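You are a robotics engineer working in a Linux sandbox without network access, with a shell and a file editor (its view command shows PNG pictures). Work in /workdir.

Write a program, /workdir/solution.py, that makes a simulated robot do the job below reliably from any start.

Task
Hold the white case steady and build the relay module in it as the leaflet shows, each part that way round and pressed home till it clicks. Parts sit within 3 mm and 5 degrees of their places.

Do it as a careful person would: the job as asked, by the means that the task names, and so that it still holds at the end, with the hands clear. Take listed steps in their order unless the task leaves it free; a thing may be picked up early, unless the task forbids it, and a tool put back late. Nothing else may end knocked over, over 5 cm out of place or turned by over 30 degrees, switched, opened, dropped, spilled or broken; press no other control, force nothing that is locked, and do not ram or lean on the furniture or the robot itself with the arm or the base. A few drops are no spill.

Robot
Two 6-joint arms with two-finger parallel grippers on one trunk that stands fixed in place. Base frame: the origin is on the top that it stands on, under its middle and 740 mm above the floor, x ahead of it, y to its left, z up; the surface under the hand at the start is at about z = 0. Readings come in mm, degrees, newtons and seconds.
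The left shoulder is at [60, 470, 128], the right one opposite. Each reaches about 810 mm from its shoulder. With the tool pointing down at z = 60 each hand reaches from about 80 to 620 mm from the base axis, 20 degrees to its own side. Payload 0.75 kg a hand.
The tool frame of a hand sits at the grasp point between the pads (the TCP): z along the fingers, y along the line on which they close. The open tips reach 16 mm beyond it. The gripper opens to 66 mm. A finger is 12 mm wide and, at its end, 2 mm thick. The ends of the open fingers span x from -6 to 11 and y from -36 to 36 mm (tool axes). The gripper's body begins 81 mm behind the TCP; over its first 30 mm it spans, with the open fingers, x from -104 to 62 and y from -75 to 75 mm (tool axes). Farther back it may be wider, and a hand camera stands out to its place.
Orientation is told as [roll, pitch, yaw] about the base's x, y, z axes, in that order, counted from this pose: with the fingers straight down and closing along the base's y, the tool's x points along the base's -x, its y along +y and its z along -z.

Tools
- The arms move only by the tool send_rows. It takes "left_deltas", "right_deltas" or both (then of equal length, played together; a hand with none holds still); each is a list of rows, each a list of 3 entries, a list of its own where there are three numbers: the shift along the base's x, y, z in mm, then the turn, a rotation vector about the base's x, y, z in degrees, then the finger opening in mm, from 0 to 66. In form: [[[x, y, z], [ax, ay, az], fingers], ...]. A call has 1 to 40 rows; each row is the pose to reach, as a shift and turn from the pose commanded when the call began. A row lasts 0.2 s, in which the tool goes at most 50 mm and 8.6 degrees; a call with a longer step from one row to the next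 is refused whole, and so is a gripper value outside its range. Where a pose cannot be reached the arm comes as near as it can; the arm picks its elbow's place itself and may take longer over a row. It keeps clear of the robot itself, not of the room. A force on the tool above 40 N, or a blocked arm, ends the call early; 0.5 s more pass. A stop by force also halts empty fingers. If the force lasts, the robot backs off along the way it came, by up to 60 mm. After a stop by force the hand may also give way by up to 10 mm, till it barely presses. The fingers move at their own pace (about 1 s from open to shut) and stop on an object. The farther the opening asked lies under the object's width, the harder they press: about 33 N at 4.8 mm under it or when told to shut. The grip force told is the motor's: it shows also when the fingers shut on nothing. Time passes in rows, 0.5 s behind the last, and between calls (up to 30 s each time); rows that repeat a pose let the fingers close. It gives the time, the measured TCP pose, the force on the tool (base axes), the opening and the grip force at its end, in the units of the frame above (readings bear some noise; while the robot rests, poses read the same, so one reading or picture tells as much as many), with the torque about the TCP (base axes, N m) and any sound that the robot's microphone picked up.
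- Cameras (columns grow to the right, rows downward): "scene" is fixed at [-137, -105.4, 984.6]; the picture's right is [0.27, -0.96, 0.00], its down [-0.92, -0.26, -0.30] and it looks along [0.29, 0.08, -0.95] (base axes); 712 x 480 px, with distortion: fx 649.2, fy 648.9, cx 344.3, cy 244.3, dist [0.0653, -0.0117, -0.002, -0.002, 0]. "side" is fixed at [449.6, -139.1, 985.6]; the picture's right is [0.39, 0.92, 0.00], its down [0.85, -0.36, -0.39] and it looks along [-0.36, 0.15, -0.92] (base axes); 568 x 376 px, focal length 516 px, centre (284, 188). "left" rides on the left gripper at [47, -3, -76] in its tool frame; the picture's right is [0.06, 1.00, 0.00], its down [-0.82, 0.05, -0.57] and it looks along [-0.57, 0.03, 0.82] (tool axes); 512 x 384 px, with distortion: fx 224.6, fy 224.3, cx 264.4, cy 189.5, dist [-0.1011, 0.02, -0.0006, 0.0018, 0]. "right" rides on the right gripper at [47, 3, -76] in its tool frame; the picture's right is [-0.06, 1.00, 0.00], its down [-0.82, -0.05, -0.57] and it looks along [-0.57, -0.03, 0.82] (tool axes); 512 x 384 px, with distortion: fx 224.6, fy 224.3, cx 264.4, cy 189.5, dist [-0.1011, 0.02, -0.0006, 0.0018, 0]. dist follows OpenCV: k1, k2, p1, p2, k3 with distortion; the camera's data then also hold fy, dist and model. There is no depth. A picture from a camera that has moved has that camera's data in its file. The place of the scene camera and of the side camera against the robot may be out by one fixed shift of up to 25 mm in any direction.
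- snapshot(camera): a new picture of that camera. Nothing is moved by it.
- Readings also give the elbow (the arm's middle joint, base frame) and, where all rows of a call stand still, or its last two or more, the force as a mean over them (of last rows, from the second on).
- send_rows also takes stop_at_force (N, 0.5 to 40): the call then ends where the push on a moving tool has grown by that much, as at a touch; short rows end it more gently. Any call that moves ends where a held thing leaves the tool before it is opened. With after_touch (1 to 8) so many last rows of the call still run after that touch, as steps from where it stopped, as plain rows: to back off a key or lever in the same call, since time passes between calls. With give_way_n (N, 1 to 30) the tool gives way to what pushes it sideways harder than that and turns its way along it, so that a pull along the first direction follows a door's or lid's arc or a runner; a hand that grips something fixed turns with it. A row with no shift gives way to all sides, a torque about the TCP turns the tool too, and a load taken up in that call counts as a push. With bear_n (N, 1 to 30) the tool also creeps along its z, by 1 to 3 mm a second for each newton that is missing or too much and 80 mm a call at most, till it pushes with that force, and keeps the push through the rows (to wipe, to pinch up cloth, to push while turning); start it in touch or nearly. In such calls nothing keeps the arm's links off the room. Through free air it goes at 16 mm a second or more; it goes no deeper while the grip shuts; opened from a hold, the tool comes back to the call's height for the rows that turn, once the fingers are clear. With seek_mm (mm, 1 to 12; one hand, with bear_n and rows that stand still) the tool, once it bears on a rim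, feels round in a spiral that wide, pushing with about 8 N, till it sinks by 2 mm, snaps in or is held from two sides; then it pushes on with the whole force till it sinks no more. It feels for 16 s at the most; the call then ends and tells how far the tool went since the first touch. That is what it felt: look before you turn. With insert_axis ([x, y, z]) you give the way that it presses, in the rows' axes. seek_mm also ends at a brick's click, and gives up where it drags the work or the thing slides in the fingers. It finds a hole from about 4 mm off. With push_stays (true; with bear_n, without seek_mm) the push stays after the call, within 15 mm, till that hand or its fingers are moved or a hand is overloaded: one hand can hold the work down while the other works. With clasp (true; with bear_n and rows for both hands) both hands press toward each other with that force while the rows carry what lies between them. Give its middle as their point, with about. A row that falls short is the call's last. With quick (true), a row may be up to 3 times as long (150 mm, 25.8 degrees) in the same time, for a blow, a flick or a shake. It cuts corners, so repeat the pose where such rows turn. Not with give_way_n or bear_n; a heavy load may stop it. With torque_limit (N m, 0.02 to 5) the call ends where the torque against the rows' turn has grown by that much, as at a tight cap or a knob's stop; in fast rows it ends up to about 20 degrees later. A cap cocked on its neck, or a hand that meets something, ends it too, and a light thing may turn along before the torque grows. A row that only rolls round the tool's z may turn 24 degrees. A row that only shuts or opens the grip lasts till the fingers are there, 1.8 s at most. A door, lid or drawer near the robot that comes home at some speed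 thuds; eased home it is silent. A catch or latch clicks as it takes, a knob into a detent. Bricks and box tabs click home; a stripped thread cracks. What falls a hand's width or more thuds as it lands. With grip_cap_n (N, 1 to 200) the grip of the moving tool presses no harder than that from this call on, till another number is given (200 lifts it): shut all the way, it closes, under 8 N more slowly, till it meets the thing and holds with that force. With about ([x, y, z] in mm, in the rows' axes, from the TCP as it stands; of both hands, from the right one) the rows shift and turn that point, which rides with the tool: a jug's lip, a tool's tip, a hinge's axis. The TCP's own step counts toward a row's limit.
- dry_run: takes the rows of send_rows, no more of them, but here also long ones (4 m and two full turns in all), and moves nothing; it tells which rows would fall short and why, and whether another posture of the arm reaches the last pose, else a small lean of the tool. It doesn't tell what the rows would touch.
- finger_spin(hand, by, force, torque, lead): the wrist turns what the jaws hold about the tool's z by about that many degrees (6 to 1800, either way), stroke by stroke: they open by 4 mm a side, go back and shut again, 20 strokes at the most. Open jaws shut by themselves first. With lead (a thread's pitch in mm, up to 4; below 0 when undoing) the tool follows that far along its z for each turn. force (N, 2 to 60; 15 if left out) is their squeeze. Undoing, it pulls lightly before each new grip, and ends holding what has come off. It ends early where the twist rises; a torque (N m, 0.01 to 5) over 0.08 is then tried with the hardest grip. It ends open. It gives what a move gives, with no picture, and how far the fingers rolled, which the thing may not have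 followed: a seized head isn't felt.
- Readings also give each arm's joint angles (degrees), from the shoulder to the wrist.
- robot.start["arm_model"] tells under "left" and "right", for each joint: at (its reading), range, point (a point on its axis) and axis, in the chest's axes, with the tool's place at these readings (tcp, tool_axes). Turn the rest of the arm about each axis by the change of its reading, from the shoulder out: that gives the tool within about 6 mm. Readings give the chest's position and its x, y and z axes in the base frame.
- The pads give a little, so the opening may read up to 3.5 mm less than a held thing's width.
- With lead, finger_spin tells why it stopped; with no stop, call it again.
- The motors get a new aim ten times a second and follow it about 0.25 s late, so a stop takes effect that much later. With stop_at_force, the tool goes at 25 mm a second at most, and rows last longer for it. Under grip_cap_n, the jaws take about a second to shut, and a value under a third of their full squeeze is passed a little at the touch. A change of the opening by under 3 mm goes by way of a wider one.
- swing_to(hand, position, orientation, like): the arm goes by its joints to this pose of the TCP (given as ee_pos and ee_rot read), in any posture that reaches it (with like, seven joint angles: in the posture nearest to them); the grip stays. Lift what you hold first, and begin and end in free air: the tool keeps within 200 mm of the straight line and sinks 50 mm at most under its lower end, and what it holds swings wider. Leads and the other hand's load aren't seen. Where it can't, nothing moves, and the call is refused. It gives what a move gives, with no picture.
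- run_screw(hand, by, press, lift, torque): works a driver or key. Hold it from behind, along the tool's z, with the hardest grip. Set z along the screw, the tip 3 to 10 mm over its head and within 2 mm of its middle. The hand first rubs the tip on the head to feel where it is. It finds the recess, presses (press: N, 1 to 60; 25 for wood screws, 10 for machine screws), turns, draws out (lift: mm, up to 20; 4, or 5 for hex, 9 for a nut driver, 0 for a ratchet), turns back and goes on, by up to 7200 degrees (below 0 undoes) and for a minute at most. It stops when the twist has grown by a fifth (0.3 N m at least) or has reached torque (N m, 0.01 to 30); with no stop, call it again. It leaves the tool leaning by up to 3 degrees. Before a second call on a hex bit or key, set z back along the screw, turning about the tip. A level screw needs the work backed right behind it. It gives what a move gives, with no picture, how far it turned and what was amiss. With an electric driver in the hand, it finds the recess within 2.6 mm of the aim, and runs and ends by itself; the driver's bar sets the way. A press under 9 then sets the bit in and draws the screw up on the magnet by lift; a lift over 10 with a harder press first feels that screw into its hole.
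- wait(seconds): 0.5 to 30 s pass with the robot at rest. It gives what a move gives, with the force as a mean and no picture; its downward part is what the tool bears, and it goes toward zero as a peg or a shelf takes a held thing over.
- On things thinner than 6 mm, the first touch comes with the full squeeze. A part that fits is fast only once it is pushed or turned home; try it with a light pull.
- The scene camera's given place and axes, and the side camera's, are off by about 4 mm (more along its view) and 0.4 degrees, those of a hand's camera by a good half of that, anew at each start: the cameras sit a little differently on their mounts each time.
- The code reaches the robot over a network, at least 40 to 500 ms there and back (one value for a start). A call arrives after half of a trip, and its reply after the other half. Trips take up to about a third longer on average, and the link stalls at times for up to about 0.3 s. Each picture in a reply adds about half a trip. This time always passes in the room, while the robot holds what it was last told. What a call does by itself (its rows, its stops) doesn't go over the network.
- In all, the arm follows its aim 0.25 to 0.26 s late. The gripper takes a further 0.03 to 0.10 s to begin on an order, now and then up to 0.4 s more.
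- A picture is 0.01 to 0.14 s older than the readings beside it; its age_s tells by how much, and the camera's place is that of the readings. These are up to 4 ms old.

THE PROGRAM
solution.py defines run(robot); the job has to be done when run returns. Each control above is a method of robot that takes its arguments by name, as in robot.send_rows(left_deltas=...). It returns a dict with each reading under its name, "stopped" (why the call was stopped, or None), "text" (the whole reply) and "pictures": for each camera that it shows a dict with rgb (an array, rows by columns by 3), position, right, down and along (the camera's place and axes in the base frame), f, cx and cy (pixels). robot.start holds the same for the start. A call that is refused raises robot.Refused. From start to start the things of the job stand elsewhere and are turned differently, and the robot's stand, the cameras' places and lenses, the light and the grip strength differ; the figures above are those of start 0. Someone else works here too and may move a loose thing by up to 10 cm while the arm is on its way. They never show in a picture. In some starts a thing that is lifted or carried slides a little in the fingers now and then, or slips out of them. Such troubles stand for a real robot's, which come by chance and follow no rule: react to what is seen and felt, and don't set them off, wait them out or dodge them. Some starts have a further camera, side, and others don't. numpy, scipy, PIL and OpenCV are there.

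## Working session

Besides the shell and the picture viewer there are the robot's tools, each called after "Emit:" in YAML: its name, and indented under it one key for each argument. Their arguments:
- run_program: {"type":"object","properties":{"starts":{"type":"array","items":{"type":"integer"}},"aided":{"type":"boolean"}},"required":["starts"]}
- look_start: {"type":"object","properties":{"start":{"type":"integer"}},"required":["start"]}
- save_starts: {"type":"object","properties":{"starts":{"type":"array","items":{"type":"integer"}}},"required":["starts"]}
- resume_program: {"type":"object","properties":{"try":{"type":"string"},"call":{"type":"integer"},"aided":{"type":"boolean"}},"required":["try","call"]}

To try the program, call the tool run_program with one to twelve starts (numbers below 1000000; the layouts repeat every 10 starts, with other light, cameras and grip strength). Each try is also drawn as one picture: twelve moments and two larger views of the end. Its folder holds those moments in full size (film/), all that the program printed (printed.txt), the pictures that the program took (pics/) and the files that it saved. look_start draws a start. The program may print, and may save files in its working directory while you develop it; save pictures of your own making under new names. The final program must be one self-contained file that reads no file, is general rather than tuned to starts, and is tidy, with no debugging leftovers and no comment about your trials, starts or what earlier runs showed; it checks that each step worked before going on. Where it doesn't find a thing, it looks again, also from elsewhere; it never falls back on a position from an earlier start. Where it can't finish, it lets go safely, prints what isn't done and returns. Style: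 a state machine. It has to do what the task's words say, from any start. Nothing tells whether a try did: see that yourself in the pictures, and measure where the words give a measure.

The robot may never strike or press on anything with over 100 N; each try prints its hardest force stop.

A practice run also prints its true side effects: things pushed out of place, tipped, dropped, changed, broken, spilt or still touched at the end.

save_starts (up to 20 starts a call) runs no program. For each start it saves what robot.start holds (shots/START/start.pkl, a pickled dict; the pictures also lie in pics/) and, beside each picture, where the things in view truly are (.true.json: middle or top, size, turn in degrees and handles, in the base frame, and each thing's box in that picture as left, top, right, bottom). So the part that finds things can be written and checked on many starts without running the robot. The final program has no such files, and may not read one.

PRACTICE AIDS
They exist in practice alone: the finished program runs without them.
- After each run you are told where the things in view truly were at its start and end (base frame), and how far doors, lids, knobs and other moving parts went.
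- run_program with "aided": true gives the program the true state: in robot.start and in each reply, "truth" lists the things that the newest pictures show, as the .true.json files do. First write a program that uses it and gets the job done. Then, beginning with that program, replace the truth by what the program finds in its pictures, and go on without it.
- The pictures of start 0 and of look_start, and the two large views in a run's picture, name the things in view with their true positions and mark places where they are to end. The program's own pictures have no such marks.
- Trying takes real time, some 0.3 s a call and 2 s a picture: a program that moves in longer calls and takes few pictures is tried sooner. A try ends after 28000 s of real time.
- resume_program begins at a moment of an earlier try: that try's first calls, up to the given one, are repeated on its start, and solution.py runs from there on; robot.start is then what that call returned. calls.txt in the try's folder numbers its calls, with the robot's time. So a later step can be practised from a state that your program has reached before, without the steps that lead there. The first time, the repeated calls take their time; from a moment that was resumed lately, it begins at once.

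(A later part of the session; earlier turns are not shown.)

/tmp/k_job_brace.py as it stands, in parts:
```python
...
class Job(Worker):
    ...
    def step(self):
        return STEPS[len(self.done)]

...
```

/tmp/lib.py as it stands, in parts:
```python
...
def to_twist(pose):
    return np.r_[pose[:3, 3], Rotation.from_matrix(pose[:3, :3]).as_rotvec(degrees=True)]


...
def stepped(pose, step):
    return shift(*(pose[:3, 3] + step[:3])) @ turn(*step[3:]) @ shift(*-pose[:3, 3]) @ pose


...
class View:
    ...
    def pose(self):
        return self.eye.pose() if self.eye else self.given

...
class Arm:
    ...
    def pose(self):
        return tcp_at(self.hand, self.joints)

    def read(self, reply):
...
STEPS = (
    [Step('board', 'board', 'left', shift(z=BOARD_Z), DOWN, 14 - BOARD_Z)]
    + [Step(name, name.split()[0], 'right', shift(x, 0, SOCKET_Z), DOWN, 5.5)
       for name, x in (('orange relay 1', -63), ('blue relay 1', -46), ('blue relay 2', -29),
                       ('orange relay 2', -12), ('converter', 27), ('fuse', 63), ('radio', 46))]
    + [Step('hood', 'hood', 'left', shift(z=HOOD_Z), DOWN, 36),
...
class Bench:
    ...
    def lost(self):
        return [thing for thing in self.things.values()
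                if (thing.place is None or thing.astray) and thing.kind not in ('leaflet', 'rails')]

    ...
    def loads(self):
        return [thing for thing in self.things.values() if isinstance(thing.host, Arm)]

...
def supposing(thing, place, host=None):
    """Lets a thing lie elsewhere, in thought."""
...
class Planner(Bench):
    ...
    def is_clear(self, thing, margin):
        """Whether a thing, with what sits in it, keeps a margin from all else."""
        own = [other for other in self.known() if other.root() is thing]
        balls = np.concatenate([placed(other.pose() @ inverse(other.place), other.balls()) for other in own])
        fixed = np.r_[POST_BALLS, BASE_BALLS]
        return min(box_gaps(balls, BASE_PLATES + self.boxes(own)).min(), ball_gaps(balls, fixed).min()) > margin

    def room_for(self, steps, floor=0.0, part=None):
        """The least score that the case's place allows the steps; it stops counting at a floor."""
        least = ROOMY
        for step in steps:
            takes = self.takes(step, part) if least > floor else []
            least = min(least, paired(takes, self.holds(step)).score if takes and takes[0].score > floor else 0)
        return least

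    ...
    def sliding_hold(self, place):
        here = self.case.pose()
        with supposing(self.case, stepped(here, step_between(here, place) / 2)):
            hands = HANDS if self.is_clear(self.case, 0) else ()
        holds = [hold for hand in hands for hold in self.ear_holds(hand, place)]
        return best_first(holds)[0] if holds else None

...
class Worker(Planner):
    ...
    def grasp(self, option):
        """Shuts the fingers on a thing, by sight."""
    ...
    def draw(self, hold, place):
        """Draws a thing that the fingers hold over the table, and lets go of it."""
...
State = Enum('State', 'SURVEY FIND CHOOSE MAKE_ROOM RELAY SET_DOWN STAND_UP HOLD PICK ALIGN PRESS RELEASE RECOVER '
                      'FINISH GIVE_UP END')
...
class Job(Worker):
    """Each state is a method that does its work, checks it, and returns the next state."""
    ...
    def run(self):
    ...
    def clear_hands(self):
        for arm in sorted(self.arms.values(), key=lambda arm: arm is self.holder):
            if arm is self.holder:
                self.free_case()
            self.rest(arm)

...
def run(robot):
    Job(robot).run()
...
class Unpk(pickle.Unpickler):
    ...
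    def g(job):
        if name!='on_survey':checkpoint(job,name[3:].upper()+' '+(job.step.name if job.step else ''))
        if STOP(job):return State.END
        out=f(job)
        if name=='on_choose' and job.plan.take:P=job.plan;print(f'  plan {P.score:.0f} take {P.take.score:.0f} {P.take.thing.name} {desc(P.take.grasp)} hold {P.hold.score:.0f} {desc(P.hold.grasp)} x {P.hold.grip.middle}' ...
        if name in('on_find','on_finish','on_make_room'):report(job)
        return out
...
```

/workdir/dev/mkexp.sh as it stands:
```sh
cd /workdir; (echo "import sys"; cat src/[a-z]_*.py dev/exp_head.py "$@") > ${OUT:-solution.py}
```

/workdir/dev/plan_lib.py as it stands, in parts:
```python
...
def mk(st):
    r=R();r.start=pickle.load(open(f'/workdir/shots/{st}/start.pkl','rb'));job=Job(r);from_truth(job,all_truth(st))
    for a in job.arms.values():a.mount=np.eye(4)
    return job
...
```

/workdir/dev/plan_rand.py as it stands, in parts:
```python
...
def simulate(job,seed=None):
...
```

```bash
cd /workdir; cat src/h_job.py
```

```text
# ----------------------------------------------------------------------------
# The bench: what is where, how the arms get about, and how things are found.
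# ----------------------------------------------------------------------------

OTHER = {'left': 'right', 'right': 'left'}
REST_POSES = {'left': pointing((285, 300, 215), -45), 'right': pointing((230, -290, 230), 45)}
LOOKOUT = shift(45, 0, -150)
SCAN = [np.array([x, y], float) for x in (190, 60, -60, 300) for y in (0, -150, 170, -300, 310)]
TABLE, BEHIND = ((150, 0), (260, 420)), ((450, 0), (170, 220))  # middle and reach of a search
# How far off a guess may be: in mm and degrees, and in pixels.
WIDE = ([4, 4, 6, 2.5, 2.5, 2], 22)
NEAR = ([3, 3, 3, 1.5, 1.5, 1.5], 14)
STEADY = ([1.5, 1.5, 1.5, 0.2, 0.2, 0.5], 9)
CLOSE = ([1.2, 1.2, 1.2, 0.7, 0.7, 0.7], 7)
JUST_TAKEN = ([0.6, 0.3, 0.8, 0.3, 0.6, 0.3], 6)
HELD_STILL = ([0.15, 0.1, 0.15, 0.1, 0.2, 0.1], 4)
HELD_LOOSE = ([3, 0.2, 5, 0.3, 6, 0.3], 22)
ALL_YAWS = np.arange(0, 360, 12.0)
LOOKALIKES = {'plug': (90, 180, 270), 'orange': (), 'blue': (), 'converter': (), 'fuse': ()}
GOOD_FIT, CLEAR_FIT, GOOD_FIND, GOOD_GLIMPSE = 0.5, 0.62, 0.42, 0.5
SURE_FIND = {'plug': 0.58, 'hood': 0.62, 'tray': 0.5}


class Missing(Trouble):
    """A thing is not where it should be."""

    def __init__(self, thing):
        super().__init__(f'the {thing.name} is not where it was')
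        self.thing = thing


class Moved(Trouble):
    """A thing was found near where it should be."""

    def __init__(self, thing):
        super().__init__(f'the {thing.name} has moved')
        self.thing = thing


class Bench:
    def __init__(self, robot):
        self.link = Link(robot)
        self.arms = self.link.arms
        self.chart = Chart(self.arms)
        self.things = {kind: Thing(kind, kind) for kind in ('tray', 'case', 'board', 'hood', 'leaflet', 'rails')}
        self.case, self.tray = self.things['case'], self.things['tray']
        for name, (x, y) in TRAY_PLACES.items():
            self.things[name] = Thing(name, name.split()[0], shift(x, y, 5), self.tray)
        self.plugs = [Thing(f'plug {k + 1}', 'plug') for k in range(4)]
        self.things.update({plug.name: plug for plug in self.plugs})
        self.hold = self.berth = None
        self.table_colours = {}

    @property
    def holder(self):
        return self.hold and self.arms[self.hold.hand]

    def lost(self):
        return [thing for thing in self.things.values()
                if (thing.place is None or thing.astray) and thing.kind not in ('leaflet', 'rails')]

    def toppled(self):
        return [thing for thing in self.things.values() if thing.face]

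    def known(self):
        return [thing for thing in self.things.values() if thing.root().place is not None]

    def load(self, arm):
        return next((thing for thing in self.things.values() if thing.host is arm), None)

    def loads(self):
        return [thing for thing in self.things.values() if isinstance(thing.host, Arm)]

    def group(self, thing):
        """The shapes of a thing and of all that sits in it, with their places in its frame."""
        parts = [part for part in self.things.values() if part.host is thing]
        return [(thing.shape, np.eye(4))] + [(part.shape, part.place) for part in parts]

    # -- getting about ---------------------------------------------------------

    def load_balls(self, arm):
        return self.load(arm).balls() if self.load(arm) else NO_BALLS

    def boxes(self, without=()):
        return [box for thing in self.known() if thing not in without and not isinstance(thing.host, Arm)
                for box in thing.boxes()]

    def room(self, arm, opening=None):
        other = self.arms[OTHER[arm.hand]]
        others = arm_balls(other.hand, other.joints, np.r_[hand_balls(other.gap), self.load_balls(other)])
        return Room(arm.hand, hand_balls(max(arm.gap, opening or 0)), self.boxes(), others + [0, 0, 0, ARM_GAP],
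                    self.load_balls(arm))

    def try_to_go(self, arm, pose):
        """Takes the hand to a pose in free air, if there is a free way; an empty hand opens."""
        goal, opening = reachable(arm.hand, pose), None if self.load(arm) else OPEN
        path = None if goal is None else self.room(arm, opening).route(arm.joints, goal)
        if path is not None:
            arm.travel(path, opening)
        return path is not None

    def go(self, arm, pose):
        if not self.try_to_go(arm, pose):
            raise Blocked(f'no free way for the {arm.hand} arm')

    def rest(self, arm):
        if norm(step_between(arm.pose, REST_POSES[arm.hand])) > 30:
            self.go(arm, REST_POSES[arm.hand])

    def leave(self, arm, height):
        """Takes the hand up; where something is in the way there, to wherever it has more room."""
        room = self.room(arm)
        upward = postures_for(arm.hand, [above(arm.pose, rise) for rise in np.arange(6, height, 6)], arm.joints)
        gaps = room.clearance([arm.joints, *upward])
        if gaps.min() > min(gaps[0], 12) - 2:
            arm.rise(height)
        elif len(path := room.way_out(arm.joints)) > 1:
            arm.follow(spaced(path), speed=10)

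    def lookout(self, arm, point, spin):
        """A roomy pose, with the wrist spun by about so much, from which the camera sees a point on the table."""
        room, best = self.room(arm, None if self.load(arm) else OPEN), (-np.inf, None)
        for yaw, pitch in itertools.product(range(-180, 180, 20), (10, -10, -25)):
            pose = pointing((*point, 10), yaw, pitch) @ LOOKOUT
            joints = reachable(arm.hand, pose)
            if joints is not None and joints[4] > 20:
                gap = room.clearance(joints)[0]
                cost = 0.15 * abs(abs(joints[5]) - spin) + 0.03 * norm(joints - arm.joints) - 0.3 * pitch
                best = max(best, (min(gap, 50) - cost if gap > 20 else -np.inf, pose), key=lambda pair: pair[0])
        return best[1]

    # -- looking ---------------------------------------------------------------

    def snapshot(self, camera):
        view = View(self.link.call('snapshot', camera=camera)['pictures'][camera])
        if camera not in self.table_colours:
            self.table_colours[camera] = table_colour(view)
        return view

    def overviews(self):
        """A new view from each fixed camera."""
        views = {camera: self.snapshot(camera) for camera in self.link.fixed_cameras}
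        for camera, view in views.items():
            view.eye = Eye(self.chart, camera, view.given)
        return list(views.values())

    def look(self, arm):
        view = self.snapshot(arm.hand)
        view.eye = Eye(self.chart, arm.hand, view.given, arm)
        view.fingers = [(shape, inverse(arm.mount)) for shape in finger_shapes(arm.gap)]
        return view

    def calibrate(self, arm):
        """Finds how the hand's camera sits against the open fingers."""
        view = self.snapshot(arm.hand)
        arm.given_mount = inverse(arm.read_pose) @ view.given
        tips, roots = finger_shapes(arm.gap)
        guess = inverse(arm.given_mount)
        found = fit(view, [(tips, np.eye(4))], guess, [2, 2, 3, 0.25, 0.25, 0.25], [(roots, guess)],
                    pivot=arm.given_mount, reach=14)
        arm.mount = inverse(found.pose) if found.support > 0.7 else arm.given_mount
        return found.support > 0.7

    def measure(self, view, thing, level, guess=None):
        """Fits a thing near where it is expected."""
        camera, arm, (doubt, reach) = inverse(view.pose), view.eye.arm, level
        others = [(other.shape, camera @ other.pose(arm)) for other in self.known()
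                  if thing not in (other, other.host) and other.shape and other.kind != 'leaflet']
        guess = camera @ (thing.pose(arm) if guess is None else guess)
        pivot = inverse(thing.place) @ PAD if isinstance(thing.host, Arm) else None
        found = fit(view, self.group(thing), guess, doubt, others, pivot, camera[:3, 2], reach, level is HELD_LOOSE)
        if reach > 10 and pivot is None:
            found = fit(view, self.group(thing), found.pose, CLOSE[0], others, up=camera[:3, 2], reach=CLOSE[1])
        found.seen = view.pose @ found.pose
        return found

    def colours(self, view):
        if view.colours is None:
            loads = [(load.shape, inverse(view.pose) @ load.pose()) for load in self.loads()]
            balls = [arm_balls(arm.hand, arm.joints, hand_balls(arm.gap))
                     for arm in self.arms.values() if arm is not view.eye.arm]
            usual_table = self.table_colours[view.eye.source]
            view.colours = Colours(view, usual_table, loads, np.concatenate([POST_BALLS, *balls]))
        return view.colours

    def rate(self, view, thing, guess):
        """Fits a thing near a guess, and tells how well edges and colours bear that out."""
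        found = self.measure(view, thing, WIDE, guess)
        pattern = pattern_of(self.group(thing), inverse(found.pose)[:3, 3], -thing.floor, 400)
        (match,), (found.in_sight,) = self.colours(view).scores(pattern, found.pose)
        found.quality = min(found.support, 1.2) * match
        return found

    def rate_all_ways(self, view, thing, guess):
        """The best fit among the ways round in which a thing looks much alike."""
        best = self.rate(view, thing, guess)
        for _ in range(2 if best.quality > 0.2 else 0):
            level = upright(*best.seen[:2, 3], guess[2, 3], yaw_of(best.seen)) if thing.kind == 'plug' else best.seen
            rivals = [self.rate(view, thing, level @ turn(z=angle)) for angle in LOOKALIKES.get(thing.kind, (180,))]
            best, second = sorted([best, *rivals, Fit(None)], key=lambda one: -one.quality)[:2]
            best.lead = best.quality - second.quality
            if not any(best is rival for rival in rivals):
                break
        return best

    def is_taken(self, thing, pose):
        """Whether another thing is known to lie there."""
        centre = np.r_[apply(pose, [*thing.shape.middle[:2], 6]), 0.0]
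        boxes = [box for other in self.known() if other.root() is not thing and other.kind != 'rails'
                 and not isinstance(other.host, Arm) for box in other.boxes()]
        return box_gaps(centre[None], boxes)[0] < 6

    def search(self, view, thing, middle, reach, yaws=ALL_YAWS, count=3):
        """The likeliest places of a thing that lies on the table, the best first."""
        guesses = candidates(self.colours(view), self.group(thing), shift(z=thing.floor), middle, reach, yaws, count)
        guesses = [(score, pose) for score, pose in guesses if not self.is_taken(thing, pose)]
        rate = self.rate_all_ways if yaws is ALL_YAWS else self.rate
        found = [rate(view, thing, pose) for score, pose in guesses if score > max(0.5, guesses[0][0] - 0.25)]
        return sorted(found, key=lambda one: -one.quality)

    def note(self, view, thing, found, charted=True):
        """Takes a fit for true."""
        arm = view.eye.arm
        if isinstance(thing.host, Arm):
            thing.place = arm.mount @ found.pose
        elif thing.host:
            thing.place = inverse(thing.host.pose(arm)) @ view.pose @ found.pose
        else:
            sighting = Sighting(view, found.pose)
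            if charted:
                self.chart.add(thing, sighting)
            if arm:
                thing.seen[arm] = sighting

    def search_near(self, view, thing):
        pose = thing.pose()
        yaws = ALL_YAWS if thing.is_upright_plug else yaw_of(pose) + np.arange(-24, 25, 8)
        return self.search(view, thing, pose[:2, 3], 40, yaws, 2)

    def track(self, view, thing, level, enough=GOOD_FIT):
        """Follows a thing that should be very near where it was last seen; farther off, where it fits badly there."""
        found = [self.measure(view, thing, level)]
        if found[0].support < enough:
            found += [self.measure(view, thing, WIDE)]
        if found[-1].support < enough and not thing.host:
            found += [one for one in self.search_near(view, thing) if one.quality > GOOD_FIND]
        best = max(found, key=lambda one: one.support)
        if best.support < GOOD_FIT:
            raise Missing(thing)
        self.note(view, thing, best, charted=False)

    def watch(self, view, part, level=HELD_STILL, enough=0.55):
        """Follows a held part, which can only slide and tip between the pads."""
        found, slid = self.measure(view, part, level), False
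        if found.support < enough:
            loose = self.measure(view, part, HELD_LOOSE)
            slid = loose.support > max(found.support + 0.18, GOOD_FIT)
            found = loose if slid else found
        if slid or level is not HELD_STILL:
            self.note(view, part, found)
        return found

    def spot(self, view, thing):
        """Finds a thing again that should lie about where it was."""
        found = [(self.rate_all_ways if thing.is_upright_plug else self.rate)(view, thing, thing.pose())]
        if found[0].quality < CLEAR_FIT:
            found += self.search_near(view, thing)
        best = max(found, key=lambda one: one.quality)
        if best.quality < (0.6 if best.support > 0.65 else 1) * GOOD_FIND:
            raise Missing(thing)
        self.note(view, thing, best)

    def look_at(self, point, spin):
        """A view of a point from the nearer free hand that can get there."""
        nearer_first = sorted(self.arms.values(), key=lambda arm: norm(shoulder(arm.hand)[:2] - point))
        for arm in sorted(nearer_first, key=lambda arm: bool(self.load(arm))):
            pose = self.lookout(arm, point, spin)
            if pose is not None and self.try_to_go(arm, pose):
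                return self.look(arm)
        return None

    def look_round(self, things, point):
        """Looks round a point for things of one kind, and again from another side at a find that is in doubt."""
        things, kind = list(things), things[0].kind
        for spin in (0, 90):
            view, doubtful = self.look_at(point, spin), []
            for found in self.search(view, things[0], point, 130, count=5 + len(things)) if view else []:
                if things and found.quality > 0.35 and not self.is_taken(things[0], found.seen):
                    is_clear = found.in_sight > 0.55 and (found.lead > 0.08 or kind == 'plug')
                    if is_clear and found.quality > SURE_FIND.get(kind, GOOD_FIND):
                        self.note(view, things.pop(0), found)
                    else:
                        doubtful.append(found)
            if not things or not doubtful:
                return
            point = doubtful[0].seen[:2, 3]

    def stray_colours(self, view, part):
        """The colours of a view for a part that may lie anywhere; the display is told by its screen."""
        main = NAMES.index('screen') if part.kind == 'display' else part.shape.colours[0]
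        bodies = [(thing.shape, inverse(view.pose) @ thing.pose(view.eye.arm)) for thing in self.known() if thing.shape]
        return self.colours(view).for_stray(FAMILY[main], bodies)

    def glimpses(self, view, part, middle, reach):
        """Scores and points where a part's colours show that may have toppled, the best first."""
        colours, level, faces = self.stray_colours(view, part), np.eye(4), (0,) if part.kind == 'display' else (0, 1)
        groups = [[(lying(part.kind, face), level)] for face in faces]
        found = [(score, pose[:2, 3]) for group in groups
                 for score, pose in candidates(colours, group, level, [*middle, 6], reach, ALL_YAWS[::2], 2)]
        return sorted(found, key=lambda pair: -pair[0])

    def ground_at(self, point, overhang=0.0):
        """What a part that fell on a point lies on, and how high."""
        for base in (self.tray, self.things['hood'], self.case):
            if base in self.known() and not isinstance(base.host, Arm):
                level = base.pose()[2, 3]
                if box_gaps(np.array([[*point, level + 7, 0]]), base.boxes())[0] < overhang:
                    return self.things['board'] if base is self.case else base, level + base.shape.high[2]
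        return None, 0.0

    def rate_lying(self, view, part, face, guess):
        part.face = face
        found = self.rate(view, part, guess)
        found.face, found.quality = face, found.quality * 0.88 ** part.guesses.count(face)
        if part.kind == 'plug' and is_wrong_side_up(view, found.pose @ resting(SHAPES['plug'], FACES[face])):
            found.quality *= 0.7
        return found

    def ways_of_lying(self, view, part, point):
        """The likeliest ways in which a part lies near a point, on any of its faces."""
        view.colours, level, found = self.stray_colours(view, part), np.eye(4), []
        middle = [*point, self.ground_at(point)[1]]
        for face in range(len(FACES)):
            for _, pose in candidates(view.colours, [(lying(part.kind, face), level)], level, middle, 24, ALL_YAWS, 1):
                found += [self.rate_lying(view, part, face, pose @ turn(z=angle)) for angle in (0, 90, 180, 270)]
        return sorted(found, key=lambda one: -one.quality)[:5]

    def hunt(self, parts, point):
        """Looks round a point for a part that may have toppled, and then right at it from two sides."""
        part, view, views, ways = parts[0], self.look_at(point, 0), [], []
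        score, point = next(iter(self.glimpses(view, part, point, 130) if view else []), (0, None))
        for spin in (90, 0) if score > GOOD_GLIMPSE else ():
            view = self.look_at(point, spin)
            if found := view and self.ways_of_lying(view, part, point):
                views, ways, point = views + [view], ways + found, found[0].seen[:2, 3]
        rated = [[self.rate_lying(view, part, way.face, way.seen) for view in views] for way in ways]
        fits = max(rated, key=lambda fits: sum(one.quality for one in fits), default=[])
        if sum(one.quality for one in fits) > 2 * GOOD_FIND:
            best, view = max(zip(fits, views), key=lambda pair: pair[0].quality)
            part.face, (part.host, height) = best.face, self.ground_at(best.seen[:2, 3], best.seen[2, 3])
            part.guesses.append(best.face)
            self.note(view, part, best)
            if part.host:
                part.place = inverse(part.host.pose()) @ upright(*part.pose()[:2, 3], height, yaw_of(part.pose()))

    def find(self, things, views):
        """Finds things of one kind by a hand's camera: where the fixed cameras suggest, else all over the table."""
        points = [(0.5, thing.pose()[:2, 3]) for thing in things if thing.place is not None]
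        may_topple, hints = any(thing.may_topple for thing in things), []
        for thing in things:
            thing.put(None, None)
        for view in views:
            if may_topple:
                points += self.glimpses(view, things[0], *TABLE)[:2]
            else:
                hints += [(found, view) for found in self.search(view, things[0], *TABLE, count=3 + len(things))]
        points += [(found.quality, found.seen[:2, 3]) for found, _ in hints] + [(0.25, spot) for spot in SCAN]
        tried = []
        for point in [point for quality, point in sorted(points, key=lambda pair: -pair[0]) if quality >= 0.25]:
            left = [thing for thing in things if thing.place is None]
            covered = tried + [thing.pose()[:2, 3] for thing in things if thing not in left]
            if left and all(norm(point - other) > 35 for other in covered):
                tried.append(point)
                (self.hunt if may_topple else self.look_round)(left, point)
        for thing, view in itertools.product(things, views):
            if thing.place is None:
                thing.may_topple |= thing.kind == 'plug'
                raise Trouble(f'the {thing.name} is nowhere to be seen')
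            for found in [found for found, source in hints if source is view]:
                error = step_between(thing.pose(), view.pose @ found.pose)
                is_same = norm(error[:2]) < 20 + norm(thing.shape.high) / 2 and norm(error[3:]) < 15
                if is_same and found.quality > GOOD_FIND:
                    self.chart.confirm(thing, Sighting(view, found.pose))
                    break

    def find_leaflet(self, views):
        """The leaflet only has to be kept clear of: where no fixed camera shows it clearly, a rough fit will do."""
        leaflet = self.things['leaflet']

        def best_in(view):
            return next(iter(self.search(view, leaflet, *BEHIND, np.arange(-132, -47, 6.0))), Fit(None))

        best, view = max(((best_in(view), view) for view in views), key=lambda pair: pair[0].quality)
        if best.quality > CLEAR_FIT:
            return self.note(view, leaflet, best)
        best = max([best] + [best_in(self.look(arm)) for arm in self.arms.values()], key=lambda one: one.quality)
        if best.quality > 0.3:
            leaflet.put(None, upright(*best.seen[:2, 3], 0, yaw_of(best.seen)))
```

```bash
cd /workdir; cat src/j_work.py; cat src/g_world.py
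```

```text
# ----------------------------------------------------------------------------
# The handwork: taking hold, lining up, pressing home and letting go.
# ----------------------------------------------------------------------------

SEEK_PUSH = 16


def squared(place, planned):
    """A place in the hand, as the pads correct it: centred between them, and flat on both."""
    x, _, z, _, pitch, _ = to_twist(inverse(PAD) @ place @ inverse(planned) @ PAD)
    return PAD @ shift(x, 0, z) @ turn(y=pitch) @ inverse(PAD) @ planned


class Worker(Planner):
    def sight(self, arm, thing, grasp):
        """Looks at a thing that the hand is about to grasp, and makes sure that it still lies there."""
        root, planned = thing.root(), thing.pose()
        self.go(arm, viewpoint(planned @ grasp))
        self.spot(self.look(arm), root)
        if norm(step_between(planned, thing.pose())) > 15:
            raise Moved(root)

    def grasp(self, option):
        """Shuts the fingers on a thing, by sight."""
        arm, thing, grip, grasp = self.arms[option.hand], option.thing, option.grip, option.grasp
        self.latest, thing.held_by = option, grip
        self.sight(arm, thing, grasp)
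        height = thing.shape.high[2] - grip.tips_z + 7
        arm.slide(above(thing.pose(arm) @ grasp, height), grip.opening)
        for _ in range(3):
            view, expected = self.look(arm), thing.pose(arm)
            self.track(view, thing.root(), NEAR, CLEAR_FIT)
            if thing.host:
                self.track(view, thing, STEADY)
            arm.settle(above(thing.pose(arm) @ grasp, height), 1.5, tries=2)
            if norm(step_between(expected, thing.pose(arm))[:3]) < 5:
                break
        arm.slide(above(thing.pose(arm) @ grasp, 1.0), speed=8)
        arm.settle(thing.pose(arm) @ grasp, 0.8, tries=3)
        arm.check(arm.grip(0))
        if not grip.is_met_by(arm.gap):
            self.let_go(arm, grip)
            raise Missing(thing)

    def let_go(self, arm, grip):
        arm.relax()
        arm.grip(grip.opening)
        arm.rise(STANDOFF)

    def hold_case(self, hold):
        self.grasp(hold)
        self.hold = hold

    def free_case(self):
        hold, self.hold = self.hold, None
        if hold:
            self.let_go(self.arms[hold.hand], hold.grip)

    def draw(self, hold, place):
        """Draws a thing that the fingers hold over the table, and lets go of it."""
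        arm, thing = self.arms[hold.hand], hold.thing
        grasp = inverse(thing.pose()) @ arm.pose
        goal = place @ grasp
        arm.slide(goal, speed=4, free=False)
        for _ in range(3):
            lag = step_between(arm.pose, goal) * [1, 1, 0, 0, 0, 1]
            arm.aim_at(stepped(arm.aim, 0.7 * lag), speed=3, rest=1, free=False)
        reached = arm.pose @ inverse(grasp)
        thing.put(None, upright(*reached[:2, 3], 0, yaw_of(reached)))
        self.let_go(arm, hold.grip)
        self.spot(self.look(arm), thing)

    def pick(self, take):
        arm, part = self.arms[take.hand], take.thing
        self.grasp(take)
        part.put(arm, squared(inverse(arm.pose) @ part.pose(arm), inverse(take.grasp)))
        arm.slide(above(arm.pose, 12), speed=5)
        self.leave(arm, STANDOFF - 12)
        self.watch(self.look(arm), part, JUST_TAKEN)

    def lay(self, part, host, place):
        """Sets a held part down, on the table or on another thing."""
        arm = part.host

        def goal(height):
            return above((host.pose(arm) if host else np.eye(4)) @ place @ inverse(part.place), height)

        self.go(arm, goal(STANDOFF))
        view = self.look(arm)
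        self.watch(view, part)
        if host:
            self.spot(view, host.root())
        arm.slide(goal(7))
        arm.settle(goal(6), 1.5, tries=2)
        arm.slide(goal(-2), speed=3, free=False)
        part.put(host, place)
        part.floor = 0.0
        self.let_go(arm, part.held_by)

    def aligned(self, step, part, gap):
        """The tool's pose with the held part so far short of its home."""
        return above(self.case.pose(part.host), -0.6 * step.is_sideways) @ step.short_of_home(gap) @ inverse(part.place)

    def offset(self, step, part):
        """Where the held part is from its home: along the way in, across it, and turned."""
        error = step_between(step.home, inverse(self.case.pose(part.host)) @ part.pose())
        along = error[:3] @ step.axis
        return -along, error[:3] - along * step.axis, error[3:]

    def push_axis(self, step):
        return self.case.pose(self.arms[step.hand])[:3, :3] @ step.axis

    def preview(self, step, grasp):
        """Sights the case with the empty hand, from where it will hold a part that hides it."""
        arm, before = self.arms[step.hand], step.short_of_home(step.depth + 3) @ grasp
        self.go(arm, above(self.case.pose() @ before, 40))
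        self.spot(self.look(arm), self.case)
        arm.slide(above(self.case.pose(arm) @ before, 12))
        self.track(self.look(arm), self.case, NEAR)

    def keep_in_sight(self, step, part):
        """Follows the held part, and the case as far as the part leaves it in sight."""
        view = self.look(part.host)
        self.watch(view, part)
        if not step.hides_case:
            return self.track(view, self.case, STEADY)
        found = self.measure(view, self.case, STEADY)
        if found.count > 60 and found.support > GOOD_FIT:
            self.note(view, self.case, found, charted=False)

    def line_up(self, step, part):
        arm = part.host
        self.go(arm, above(self.aligned(step, part, step.depth + 8), 35))
        view, held = self.look(arm), part.place
        self.watch(view, part, enough=0.72)
        if norm(step_between(held, part.place)) > 8:
            raise Trouble(f'the {part.name} has slid in the fingers')
        if not step.hides_case:
            self.spot(view, self.case)
        self.close_in(step, part, 10)

    def close_in(self, step, part, speed):
        """Brings a held part to just before the rim of its place, by sight."""
        arm = part.host
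        arm.slide(self.aligned(step, part, step.depth + 8), speed=speed)
        for tolerance in (0.7, 0.7, 0.7, 0.9, 0.9, 1.2, 1.2, 1.6):
            self.keep_in_sight(step, part)
            gap, across, turned = self.offset(step, part)
            if gap < step.depth + 4.5 and norm(across) < tolerance and norm(turned) < 1.5 * tolerance:
                return
            arm.settle(self.aligned(step, part, step.depth + 3), 0.5, self.push_axis(step), tries=3)
        raise Trouble(f'the {part.name} would not line up')

    def press_down(self, step, part, has_clicked):
        """Presses a part that is lined up; where it sits on a rim, the hand feels round for the way in."""
        arm, axis, is_out = part.host, self.push_axis(step), self.offset(step, part)[0] > 3
        with suppress(Blocked):
            if is_out:
                arm.slide(self.aligned(step, part, 1.0), speed=3, free=False)
            for push in DOWN_PUSHES:
                if has_clicked() or (push > DOWN_PUSHES[0] and self.offset(step, part)[0] > step.depth - 2):
                    break
                aim = arm.aim_to_push(self.aligned(step, part, 0), push * axis)
                arm.check(arm.aim_at(aim, speed=4, rest=1, free=False))
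        if is_out and not has_clicked():
            arm.play([arm.aim] * 3, free=False, bear_n=SEEK_PUSH, seek_mm=4, insert_axis=axis.tolist())

    def enter(self, step, part):
        """Sets a plug's nose into its header; where it comes in too high or too low, draws it back and aims again."""
        for again in range(3):
            if again:
                self.close_in(step, part, 4)
            part.host.slide(self.aligned(step, part, 5.0), speed=3, free=False)
            self.keep_in_sight(step, part)
            gap, across, _ = self.offset(step, part)
            if gap < 5.5 or abs(across[2] + 0.4) < 1.6:
                break

    def press_sideways(self, step, part, has_clicked):
        """Pushes a plug in, ever harder, while the other hand pushes back as hard."""
        arm, holder = part.host, self.holder
        if self.offset(step, part)[0] > 6:
            self.enter(step, part)
        stand, first = holder.joints, self.case.pose(arm)
        for push in PLUG_PUSHES:
            gap, across, turned = self.offset(step, part)
            is_off = norm(across) > 4 or norm(turned) > 6 or (gap > 5.5 and abs(across[2] + 0.3) > 2.5)
            if has_clicked() or is_off or norm(step_between(first, self.case.pose(arm))) > 18:
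                break
            force = push * self.push_axis(step)
            self.link.ramp({arm: arm.aim_to_push(self.aligned(step, part, max(gap - 2, 0)), force + 0.7 * DOWN),
                            holder: holder.aim_to_stand(stand, -force, part.pose()[:3, 3])}, rest=2)
            self.keep_in_sight(step, part)
        self.link.ramp({arm: arm.aim_to_stand(arm.joints), holder: holder.aim_to_stand(holder.joints)}, speed=8)
        self.keep_in_sight(step, part)

    def looks_seated(self, arm, step, part):
        """Looks whether a part that was let go sits in its place."""
        view = self.look(arm)
        self.track(view, self.case, NEAR)
        found = self.measure(view, part, CLOSE)
        error = step_between(self.case.pose(arm) @ step.home, found.seen)
        return found.support < GOOD_FIT or (norm(error[:3]) < 3 and norm(error[3:]) < 5)

    def is_near_home(self, step, part, margin):
        if self.case.place is None or part.kind != step.kind or part.face:
            return False
        gap, across, _ = self.offset(step, part)
        return -margin < gap < step.depth + margin / 2 and norm(across) < margin

    def draw_out(self, step, part):
        """Draws a part back along its way in; one that sticks fast is left where it is."""
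        arm, axis = part.host, (part.pose() @ inverse(step.home))[:3, :3] @ step.axis
        goal = shift(*axis * (self.offset(step, part)[0] - step.depth - 14)) @ arm.pose
        with suppress(Blocked):
            arm.slide(goal, speed=4, free=False)
            arm.settle(goal, 2.0, tries=3)
        with suppress(Missing):
            self.keep_in_sight(step, part)
        gap = self.offset(step, part)[0]
        if gap < min(step.depth - 2, 5) and self.is_near_home(step, part, 4):
            part.put(self.case, step.short_of_home(max(gap, 0)))

    def retreat(self, arm, step):
        """Takes a hand away from whatever it touches."""
        arm.relax()
        if self.load(arm) and self.is_near_home(step, self.load(arm), 25):
            self.draw_out(step, self.load(arm))
        if not self.load(arm):
            arm.relax()
            arm.grip(min(arm.gap + 14, OPEN))
        self.leave(arm, min(STANDOFF, 130 - arm.pose[2, 3]))
# ----------------------------------------------------------------------------
# The chart: things stand upright on the table and stay put, so their sightings
# tell both where they are and how far the joints and the fixed cameras are off.
# ----------------------------------------------------------------------------

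JOINT_DOUBT = [1.5, 1.0, 1.0, 1.5, 2.2, 2.5]
CAMERA_DOUBT = [4, 4, 4, 0.4, 0.4, 0.4]
SOURCES = ('left', 'right', 'scene', 'side')
DOUBTS = np.r_[JOINT_DOUBT, JOINT_DOUBT, CAMERA_DOUBT, CAMERA_DOUBT, 14, 14, 14]


class Sighting:
    """The pose of a thing in one view."""

    def __init__(self, view, in_camera):
        self.eye, self.in_camera = view.eye, in_camera
        self.rates = np.stack([step_between(self.pose(), self.eye.pose(0.1 * nudge) @ in_camera) / 0.1
                               for nudge in np.eye(len(self.eye.unknowns))], axis=1)

    def pose(self):
        return self.eye.pose() @ self.in_camera


class Eye:
    """Where a camera was when it took a picture, by the chart as it stands."""

    def __init__(self, chart, source, given, arm=None):
        self.chart, self.source, self.given, self.arm = chart, source, given, arm
        self.reading = arm.reading if arm else None
        first = 6 * SOURCES.index(source)
        self.unknowns = list(range(first, first + 6)) + ([] if arm else [24, 25, 26])

    def pose(self, nudge=0.0):
        errors = self.chart.errors[self.unknowns] + nudge
        if self.arm:
            return tcp_at(self.source, self.reading + errors) @ self.arm.mount
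        return shift(*errors[6:]) @ self.given @ from_twist(errors[:6])


@dataclass
class Site:
    """One stay of a thing on the table."""
    pose: np.ndarray
    size: float
    sightings: list


class Chart:
    def __init__(self, arms):
        self.arms, self.errors, self.sites = arms, np.zeros(len(DOUBTS)), []

    def confirm(self, thing, sighting):
        """Takes in a sighting that agrees with a thing's site, instead of older ones from much the same posture."""
        eye, site, cost = sighting.eye, thing.site, self.improve()
        errors, poses, older = self.errors.copy(), [other.pose.copy() for other in self.sites], site.sightings
        site.sightings = [sighting] + older
        self.improve()
        agrees = self.improve() < cost + 30
        if agrees:
            site.sightings = [sighting] + [old for old in older if old.eye.source != eye.source
                                           or (eye.arm and np.abs(old.eye.reading - eye.reading).max() > 15)]
        else:
            self.errors, site.sightings = errors, older
            for other, pose in zip(self.sites, poses):
                other.pose[:] = pose
        self.improve()
        return agrees

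    def add(self, thing, sighting):
        """Takes in any sighting; where it does not agree, the thing gets a new site."""
        if thing.site is None or not self.confirm(thing, sighting):
            pose = sighting.pose()
            thing.put(None, upright(*pose[:2, 3], thing.floor, yaw_of(pose)))
            thing.site = Site(thing.place, norm(thing.shape.high - thing.shape.low), [sighting])
            self.sites.append(thing.site)
            self.improve()

    def equations(self, site, sighting):
        """A sighting's misfit, and its change with the errors and with the site, all in units of doubt."""
        eye, seen = sighting.eye, sighting.pose()
        ray = seen[:3, 3] - eye.pose()[:3, 3]
        smallness = norm(ray) / site.size
        along = np.outer(unit(ray), unit(ray))
        weight = np.diag([0, 0, 0, 1 / (0.8 + smallness), 1 / (0.8 + smallness), 1 / (0.8 + 0.2 * smallness)])
        weight[:3, :3] = (np.eye(3) - along) / 2.5 + along / (2.5 + 0.005 * smallness * norm(ray))
        return weight @ step_between(site.pose, seen), weight @ sighting.rates, -weight[:, [0, 1, 5]]

    def improve(self):
        """One step of least squares; gives the misfit that is left."""
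        count = len(DOUBTS) + 3 * len(self.sites)
        rows, sides = [np.eye(len(DOUBTS), count) / DOUBTS[:, None]], [-self.errors / DOUBTS]
        for k, site in enumerate(self.sites):
            for sighting in site.sightings:
                misfit, by_errors, by_site = self.equations(site, sighting)
                rows.append(np.zeros((6, count)))
                rows[-1][:, sighting.eye.unknowns] = by_errors
                rows[-1][:, len(DOUBTS) + 3 * k:len(DOUBTS) + 3 * k + 3] = by_site
                sides.append(-misfit)
        rows, sides = np.concatenate(rows), np.concatenate(sides)
        change = np.linalg.lstsq(rows, sides, rcond=None)[0]
        self.errors += change[:len(DOUBTS)]
        for site, (x, y, yaw) in zip(self.sites, change[len(DOUBTS):].reshape(-1, 3)):
            site.pose[:] = stepped(site.pose, np.array([x, y, 0, 0, 0, yaw]))
        for k, hand in enumerate(HANDS):
            self.arms[hand].offsets = self.errors[6 * k:6 * k + 6].copy()
        return norm(rows @ change - sides) ** 2
```

```bash
cd /workdir; cat > dev/e35.py <<'EOF'
def hardest_place(job,g,n=14):
    here=job.case.pose().copy();c=[];rest=[s for s in STEPS[len(job.done):] if s.is_sideways or s.hides_case]
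    for _ in range(80):
        a=g.uniform(0,2*np.pi);place=stepped(here,np.array([*g.uniform(55,100)*np.array([np.cos(a),np.sin(a)]),0,0,0,g.uniform(-15,15)]))
        with supposing(job.case,place):
            if not job.is_clear(job.case,12):continue
        hold=job.sliding_hold(place)
        if not hold or hold.score<3:continue
        with supposing(job.case,place):rooms=[job.room_for([s]) for s in rest]
        c.append((np.mean(np.minimum(rooms,8)),place,hold,rooms))
        if len(c)>=n:break
    return min(c,key=lambda x:x[0]) if c else None
def main(r):
    job=Job(r);g=np.random.default_rng(int(r.start['left_ee_pos'][0]*10+r.start['right_ee_pos'][1]*-10))
    if int(r.start['left_ee_pos'][0])%2 or r.start['pictures']['scene']['position'][2]<700:job.link.fixed_cameras=['scene'];print('no side')
    when=[g.choice([0,0,1,8,9])];choose=Job.on_choose
    def on_choose(job):
        if len(job.done)==when[0] and not job.lost() and not job.loads():
            when[0]=-1;job.clear_hands();h=hardest_place(job,g)
            if h:
                print('SHUFFLE at',len(job.done),'from',to_twist(job.case.pose())[[0,1,5]].round(),'to',to_twist(h[1])[[0,1,5]].round(),'rooms',np.round(h[3]))
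                job.grasp(h[2]);job.draw(h[2],h[1]);job.clear_hands();job.case.astray=True;job.berth=job.last_place=None
        out=choose(job)
        if out in(State.MAKE_ROOM,State.RELAY):
            t=job.target;print(out.name,job.step.name,(t[1].thing.name,to_twist(t[0])[[0,1,5]].round(),round(t[1].score)) if out is State.MAKE_ROOM else (t[0].thing.name,round(t[0].score),bool(t[1])))
        elif out is State.HOLD and job.plan.score<5:print('tight',job.step.name,round(job.plan.score,1))
        return out
    Job.on_choose=on_choose
    job.run()
EOF
OUT=/tmp/lib.py sh dev/mkexp.sh dev/e35.py; cd dev; cat > /tmp/t35.py <<'EOF'
import sys
sys.argv=['x','[]']
exec(open('plan_rand.py').read().split("if __name__")[0])
for st in range(10):
    t0=time.time();job=mk(st);g=np.random.default_rng(st);h=hardest_place(job,g)
    a=to_twist(job.case.pose())[[0,1,5]].round()
    if h is None:print(st,'none');continue
    job.case.place=h[1];t1=time.time()-t0
    print(st,a,to_twist(h[1])[[0,1,5]].round(),np.round(h[3]),f'{t1:.0f}s',*simulate(job),flush=True)
EOF
head -20 plan_test.py; timeout 500 python /tmp/t35.py
```

```text
exec(open('plan_lib.py').read())
def may(arm,pose,op):
    B=placed(pose,hand_balls(op));a=np.linalg.norm(B[:,:2]-shoulder(arm.hand)[:2],axis=1)-104;b=B[:,2]-79
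    return (np.hypot(np.maximum(a,0),np.maximum(b,0))-B[:,3]).min()>10 and ball_gaps(B,POST_BALLS[:2]).min()>12
Arm.may_reach=may;Job.clear_hands=lambda j:setattr(j,"hold",None)
for st in eval(sys.argv[1]):
    job=mk(st);out=[];t0=time.time();job.berth=job.case.pose().copy()
    while len(job.done)<14:
        try:s=Job.__dict__['on_choose'].__closure__[0].cell_contents(job)
        except Trouble as t:out.append(str(t));break
        if s is State.MAKE_ROOM:out.append(f'ROOM{job.target[1].thing.name[:4]} {step_between(job.berth if job.target[1].thing is job.case else job.target[1].thing.place,job.target[0])[[0,1,5]].round()} {job.target[1].hand} {job.target[1].score:.0f}');job.target[1].thing.place=job.target[0];job.slides+=1;job.hold=None
        elif s is State.RELAY:p,h,pl=job.target;out.append(f'R{"h" if h else to_twist(pl)[[0,1,5]].round()}{p.score:.0f}');p.thing.put(h,pl);job.relays+=1;job.hold=None
        else:
            P=job.plan;out.append((f'{job.step.name[:3]} {P.score:.0f}' if job.step.kind in('plug','board','hood') or P.score<9 else '')+(f'[{desc(P.take.grasp)} {desc(P.hold.grasp)} e{reachable(P.take.hand,job.case.pose()@job.step.home@P.take.grasp)[2]:.0f}]' if job.step.is_sideways else '')+('' if P.hold is job.hold else 'H'));job.hold=P.hold;job.part.put(job.case,job.step.home);job.done[job.step.name]=job.part;job.link.clicks+=1;job.pops_before[job.step.name]=0;job.slides=job.relays=0
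    print(st,' '.join(out),f'{time.time()-t0:.0f}s',flush=True)
0 [167.  38. -64.] [114.  74. -76.] [ 8. 14.  0.  0. 13.  0.] 3s 2.774204218300672 ['ROOMcase[16,-9,10]16', 'ROOMcase[43,-74,19]16', 'fro2.8', 'ROOMcase[59,-34,10]15', 'Rh16', 'Rh16', 'ROOMcase[34,-59,0]16', 'ROOMplug[-38,53,0]15', 'BACK ok']
1 [111.  19. -93.] [176.  -3. -95.] [1. 1. 0. 0. 0. 0.] 5s 6.371045220387276 ['ROOMcase[0,0,-19]15', 'ROOMcase[-33,0,0]15', 'ROOMcase[9,16,-10]15', 'Rh16', 'Rh16', 'Rh16']
2 [181.  22. -56.] [227.  56. -50.] [ 1.  1. 15.  0.  0.  0.] 5s 5.1146963195508945 ['ROOMcase[-33,0,-19]15', 'Rh15', 'Rh15', 'ROOMcase[0,-68,-19]16', 'BACK ok']
3 [ 194.   22. -101.] [ 246.   91. -107.] [ 4. 12.  0.  6.  6.  0.] 4s 7.115428455781483 ['ROOMcase[0,0,10]16', 'ROOMcase[0,-33,19]15', 'Rh15', 'Rh15', 'ROOMcase[0,-33,-19]3', 'ROOMplug[34,56,0]7']
4 [156.  26. -56.] [221.  58. -57.] [ 0.  0. 13.  0.  0.  0.] 6s 5.755727393434106 ['ROOMcase[-33,0,-10]15', 'Rh15', 'Rh15', 'ROOMcase[0,-68,-10]7', 'ROOMplug[-10,-64,0]16', 'BACK ok']
5 [ 142.   18. -109.] [ 166.   83. -121.] [0. 0. 0. 0. 0. 0.] 5s 4.354021295635738 ['ROOMcase[9,-16,10]16', 'ROOMcase[0,-68,10]15', 'Rh16', 'fro4.4', 'ROOMcase[0,-50,10]16', 'Rh16', 'Rh16', 'BACK ok']
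6 [187.  30. -67.] [228.  70. -56.] [2. 9. 0. 0. 3. 0.] 5s 7.452776160357917 ['ROOMcase[-18,0,-10]15', 'ROOMcase[0,-33,0]15', 'ROOMcase[0,-68,-19]15', 'Rh15', 'Rh16', 'ROOMcase[0,-86,-19]16', 'BACK ok']
7 [ 186.   52. -104.] [ 134.  104. -112.] [0. 0. 0. 0. 0. 0.] 4s 5.815871953312803 ['ROOMcase[9,-16,10]15', 'ROOMcase[0,-50,19]13', 'ROOMcase[34,-59,0]15', 'ROOMplug[18,-62,0]8', 'Rh16', 'Rh16', 'BACK ok']
8 [174.  -5. -90.] [128.  83. -95.] [ 8. 12.  0.  0. 11.  0.] 5s 5.012330310419954 ['ROOMcase[0,-33,0]15', 'ROOMcase[43,-25,-19]15', 'Rh15', 'Rh15', 'BACK ok']
9 [ 162.   31. -122.] [ 151.  122. -123.] [0. 0. 0. 0. 0. 1.] 4s 6.081245135176113 ['ROOMcase[16,-29,19]16', 'ROOMcase[40,-69,34]15', 'Rh15', 'Rh15', 'ROOMcase[43,-74,10]3', 'BACK ok']
```

```bash
cd /workdir; sh dev/mkexp.sh dev/e35.py; python -c "import ast;ast.parse(open('solution.py').read())"
```

```text
(no output)
```

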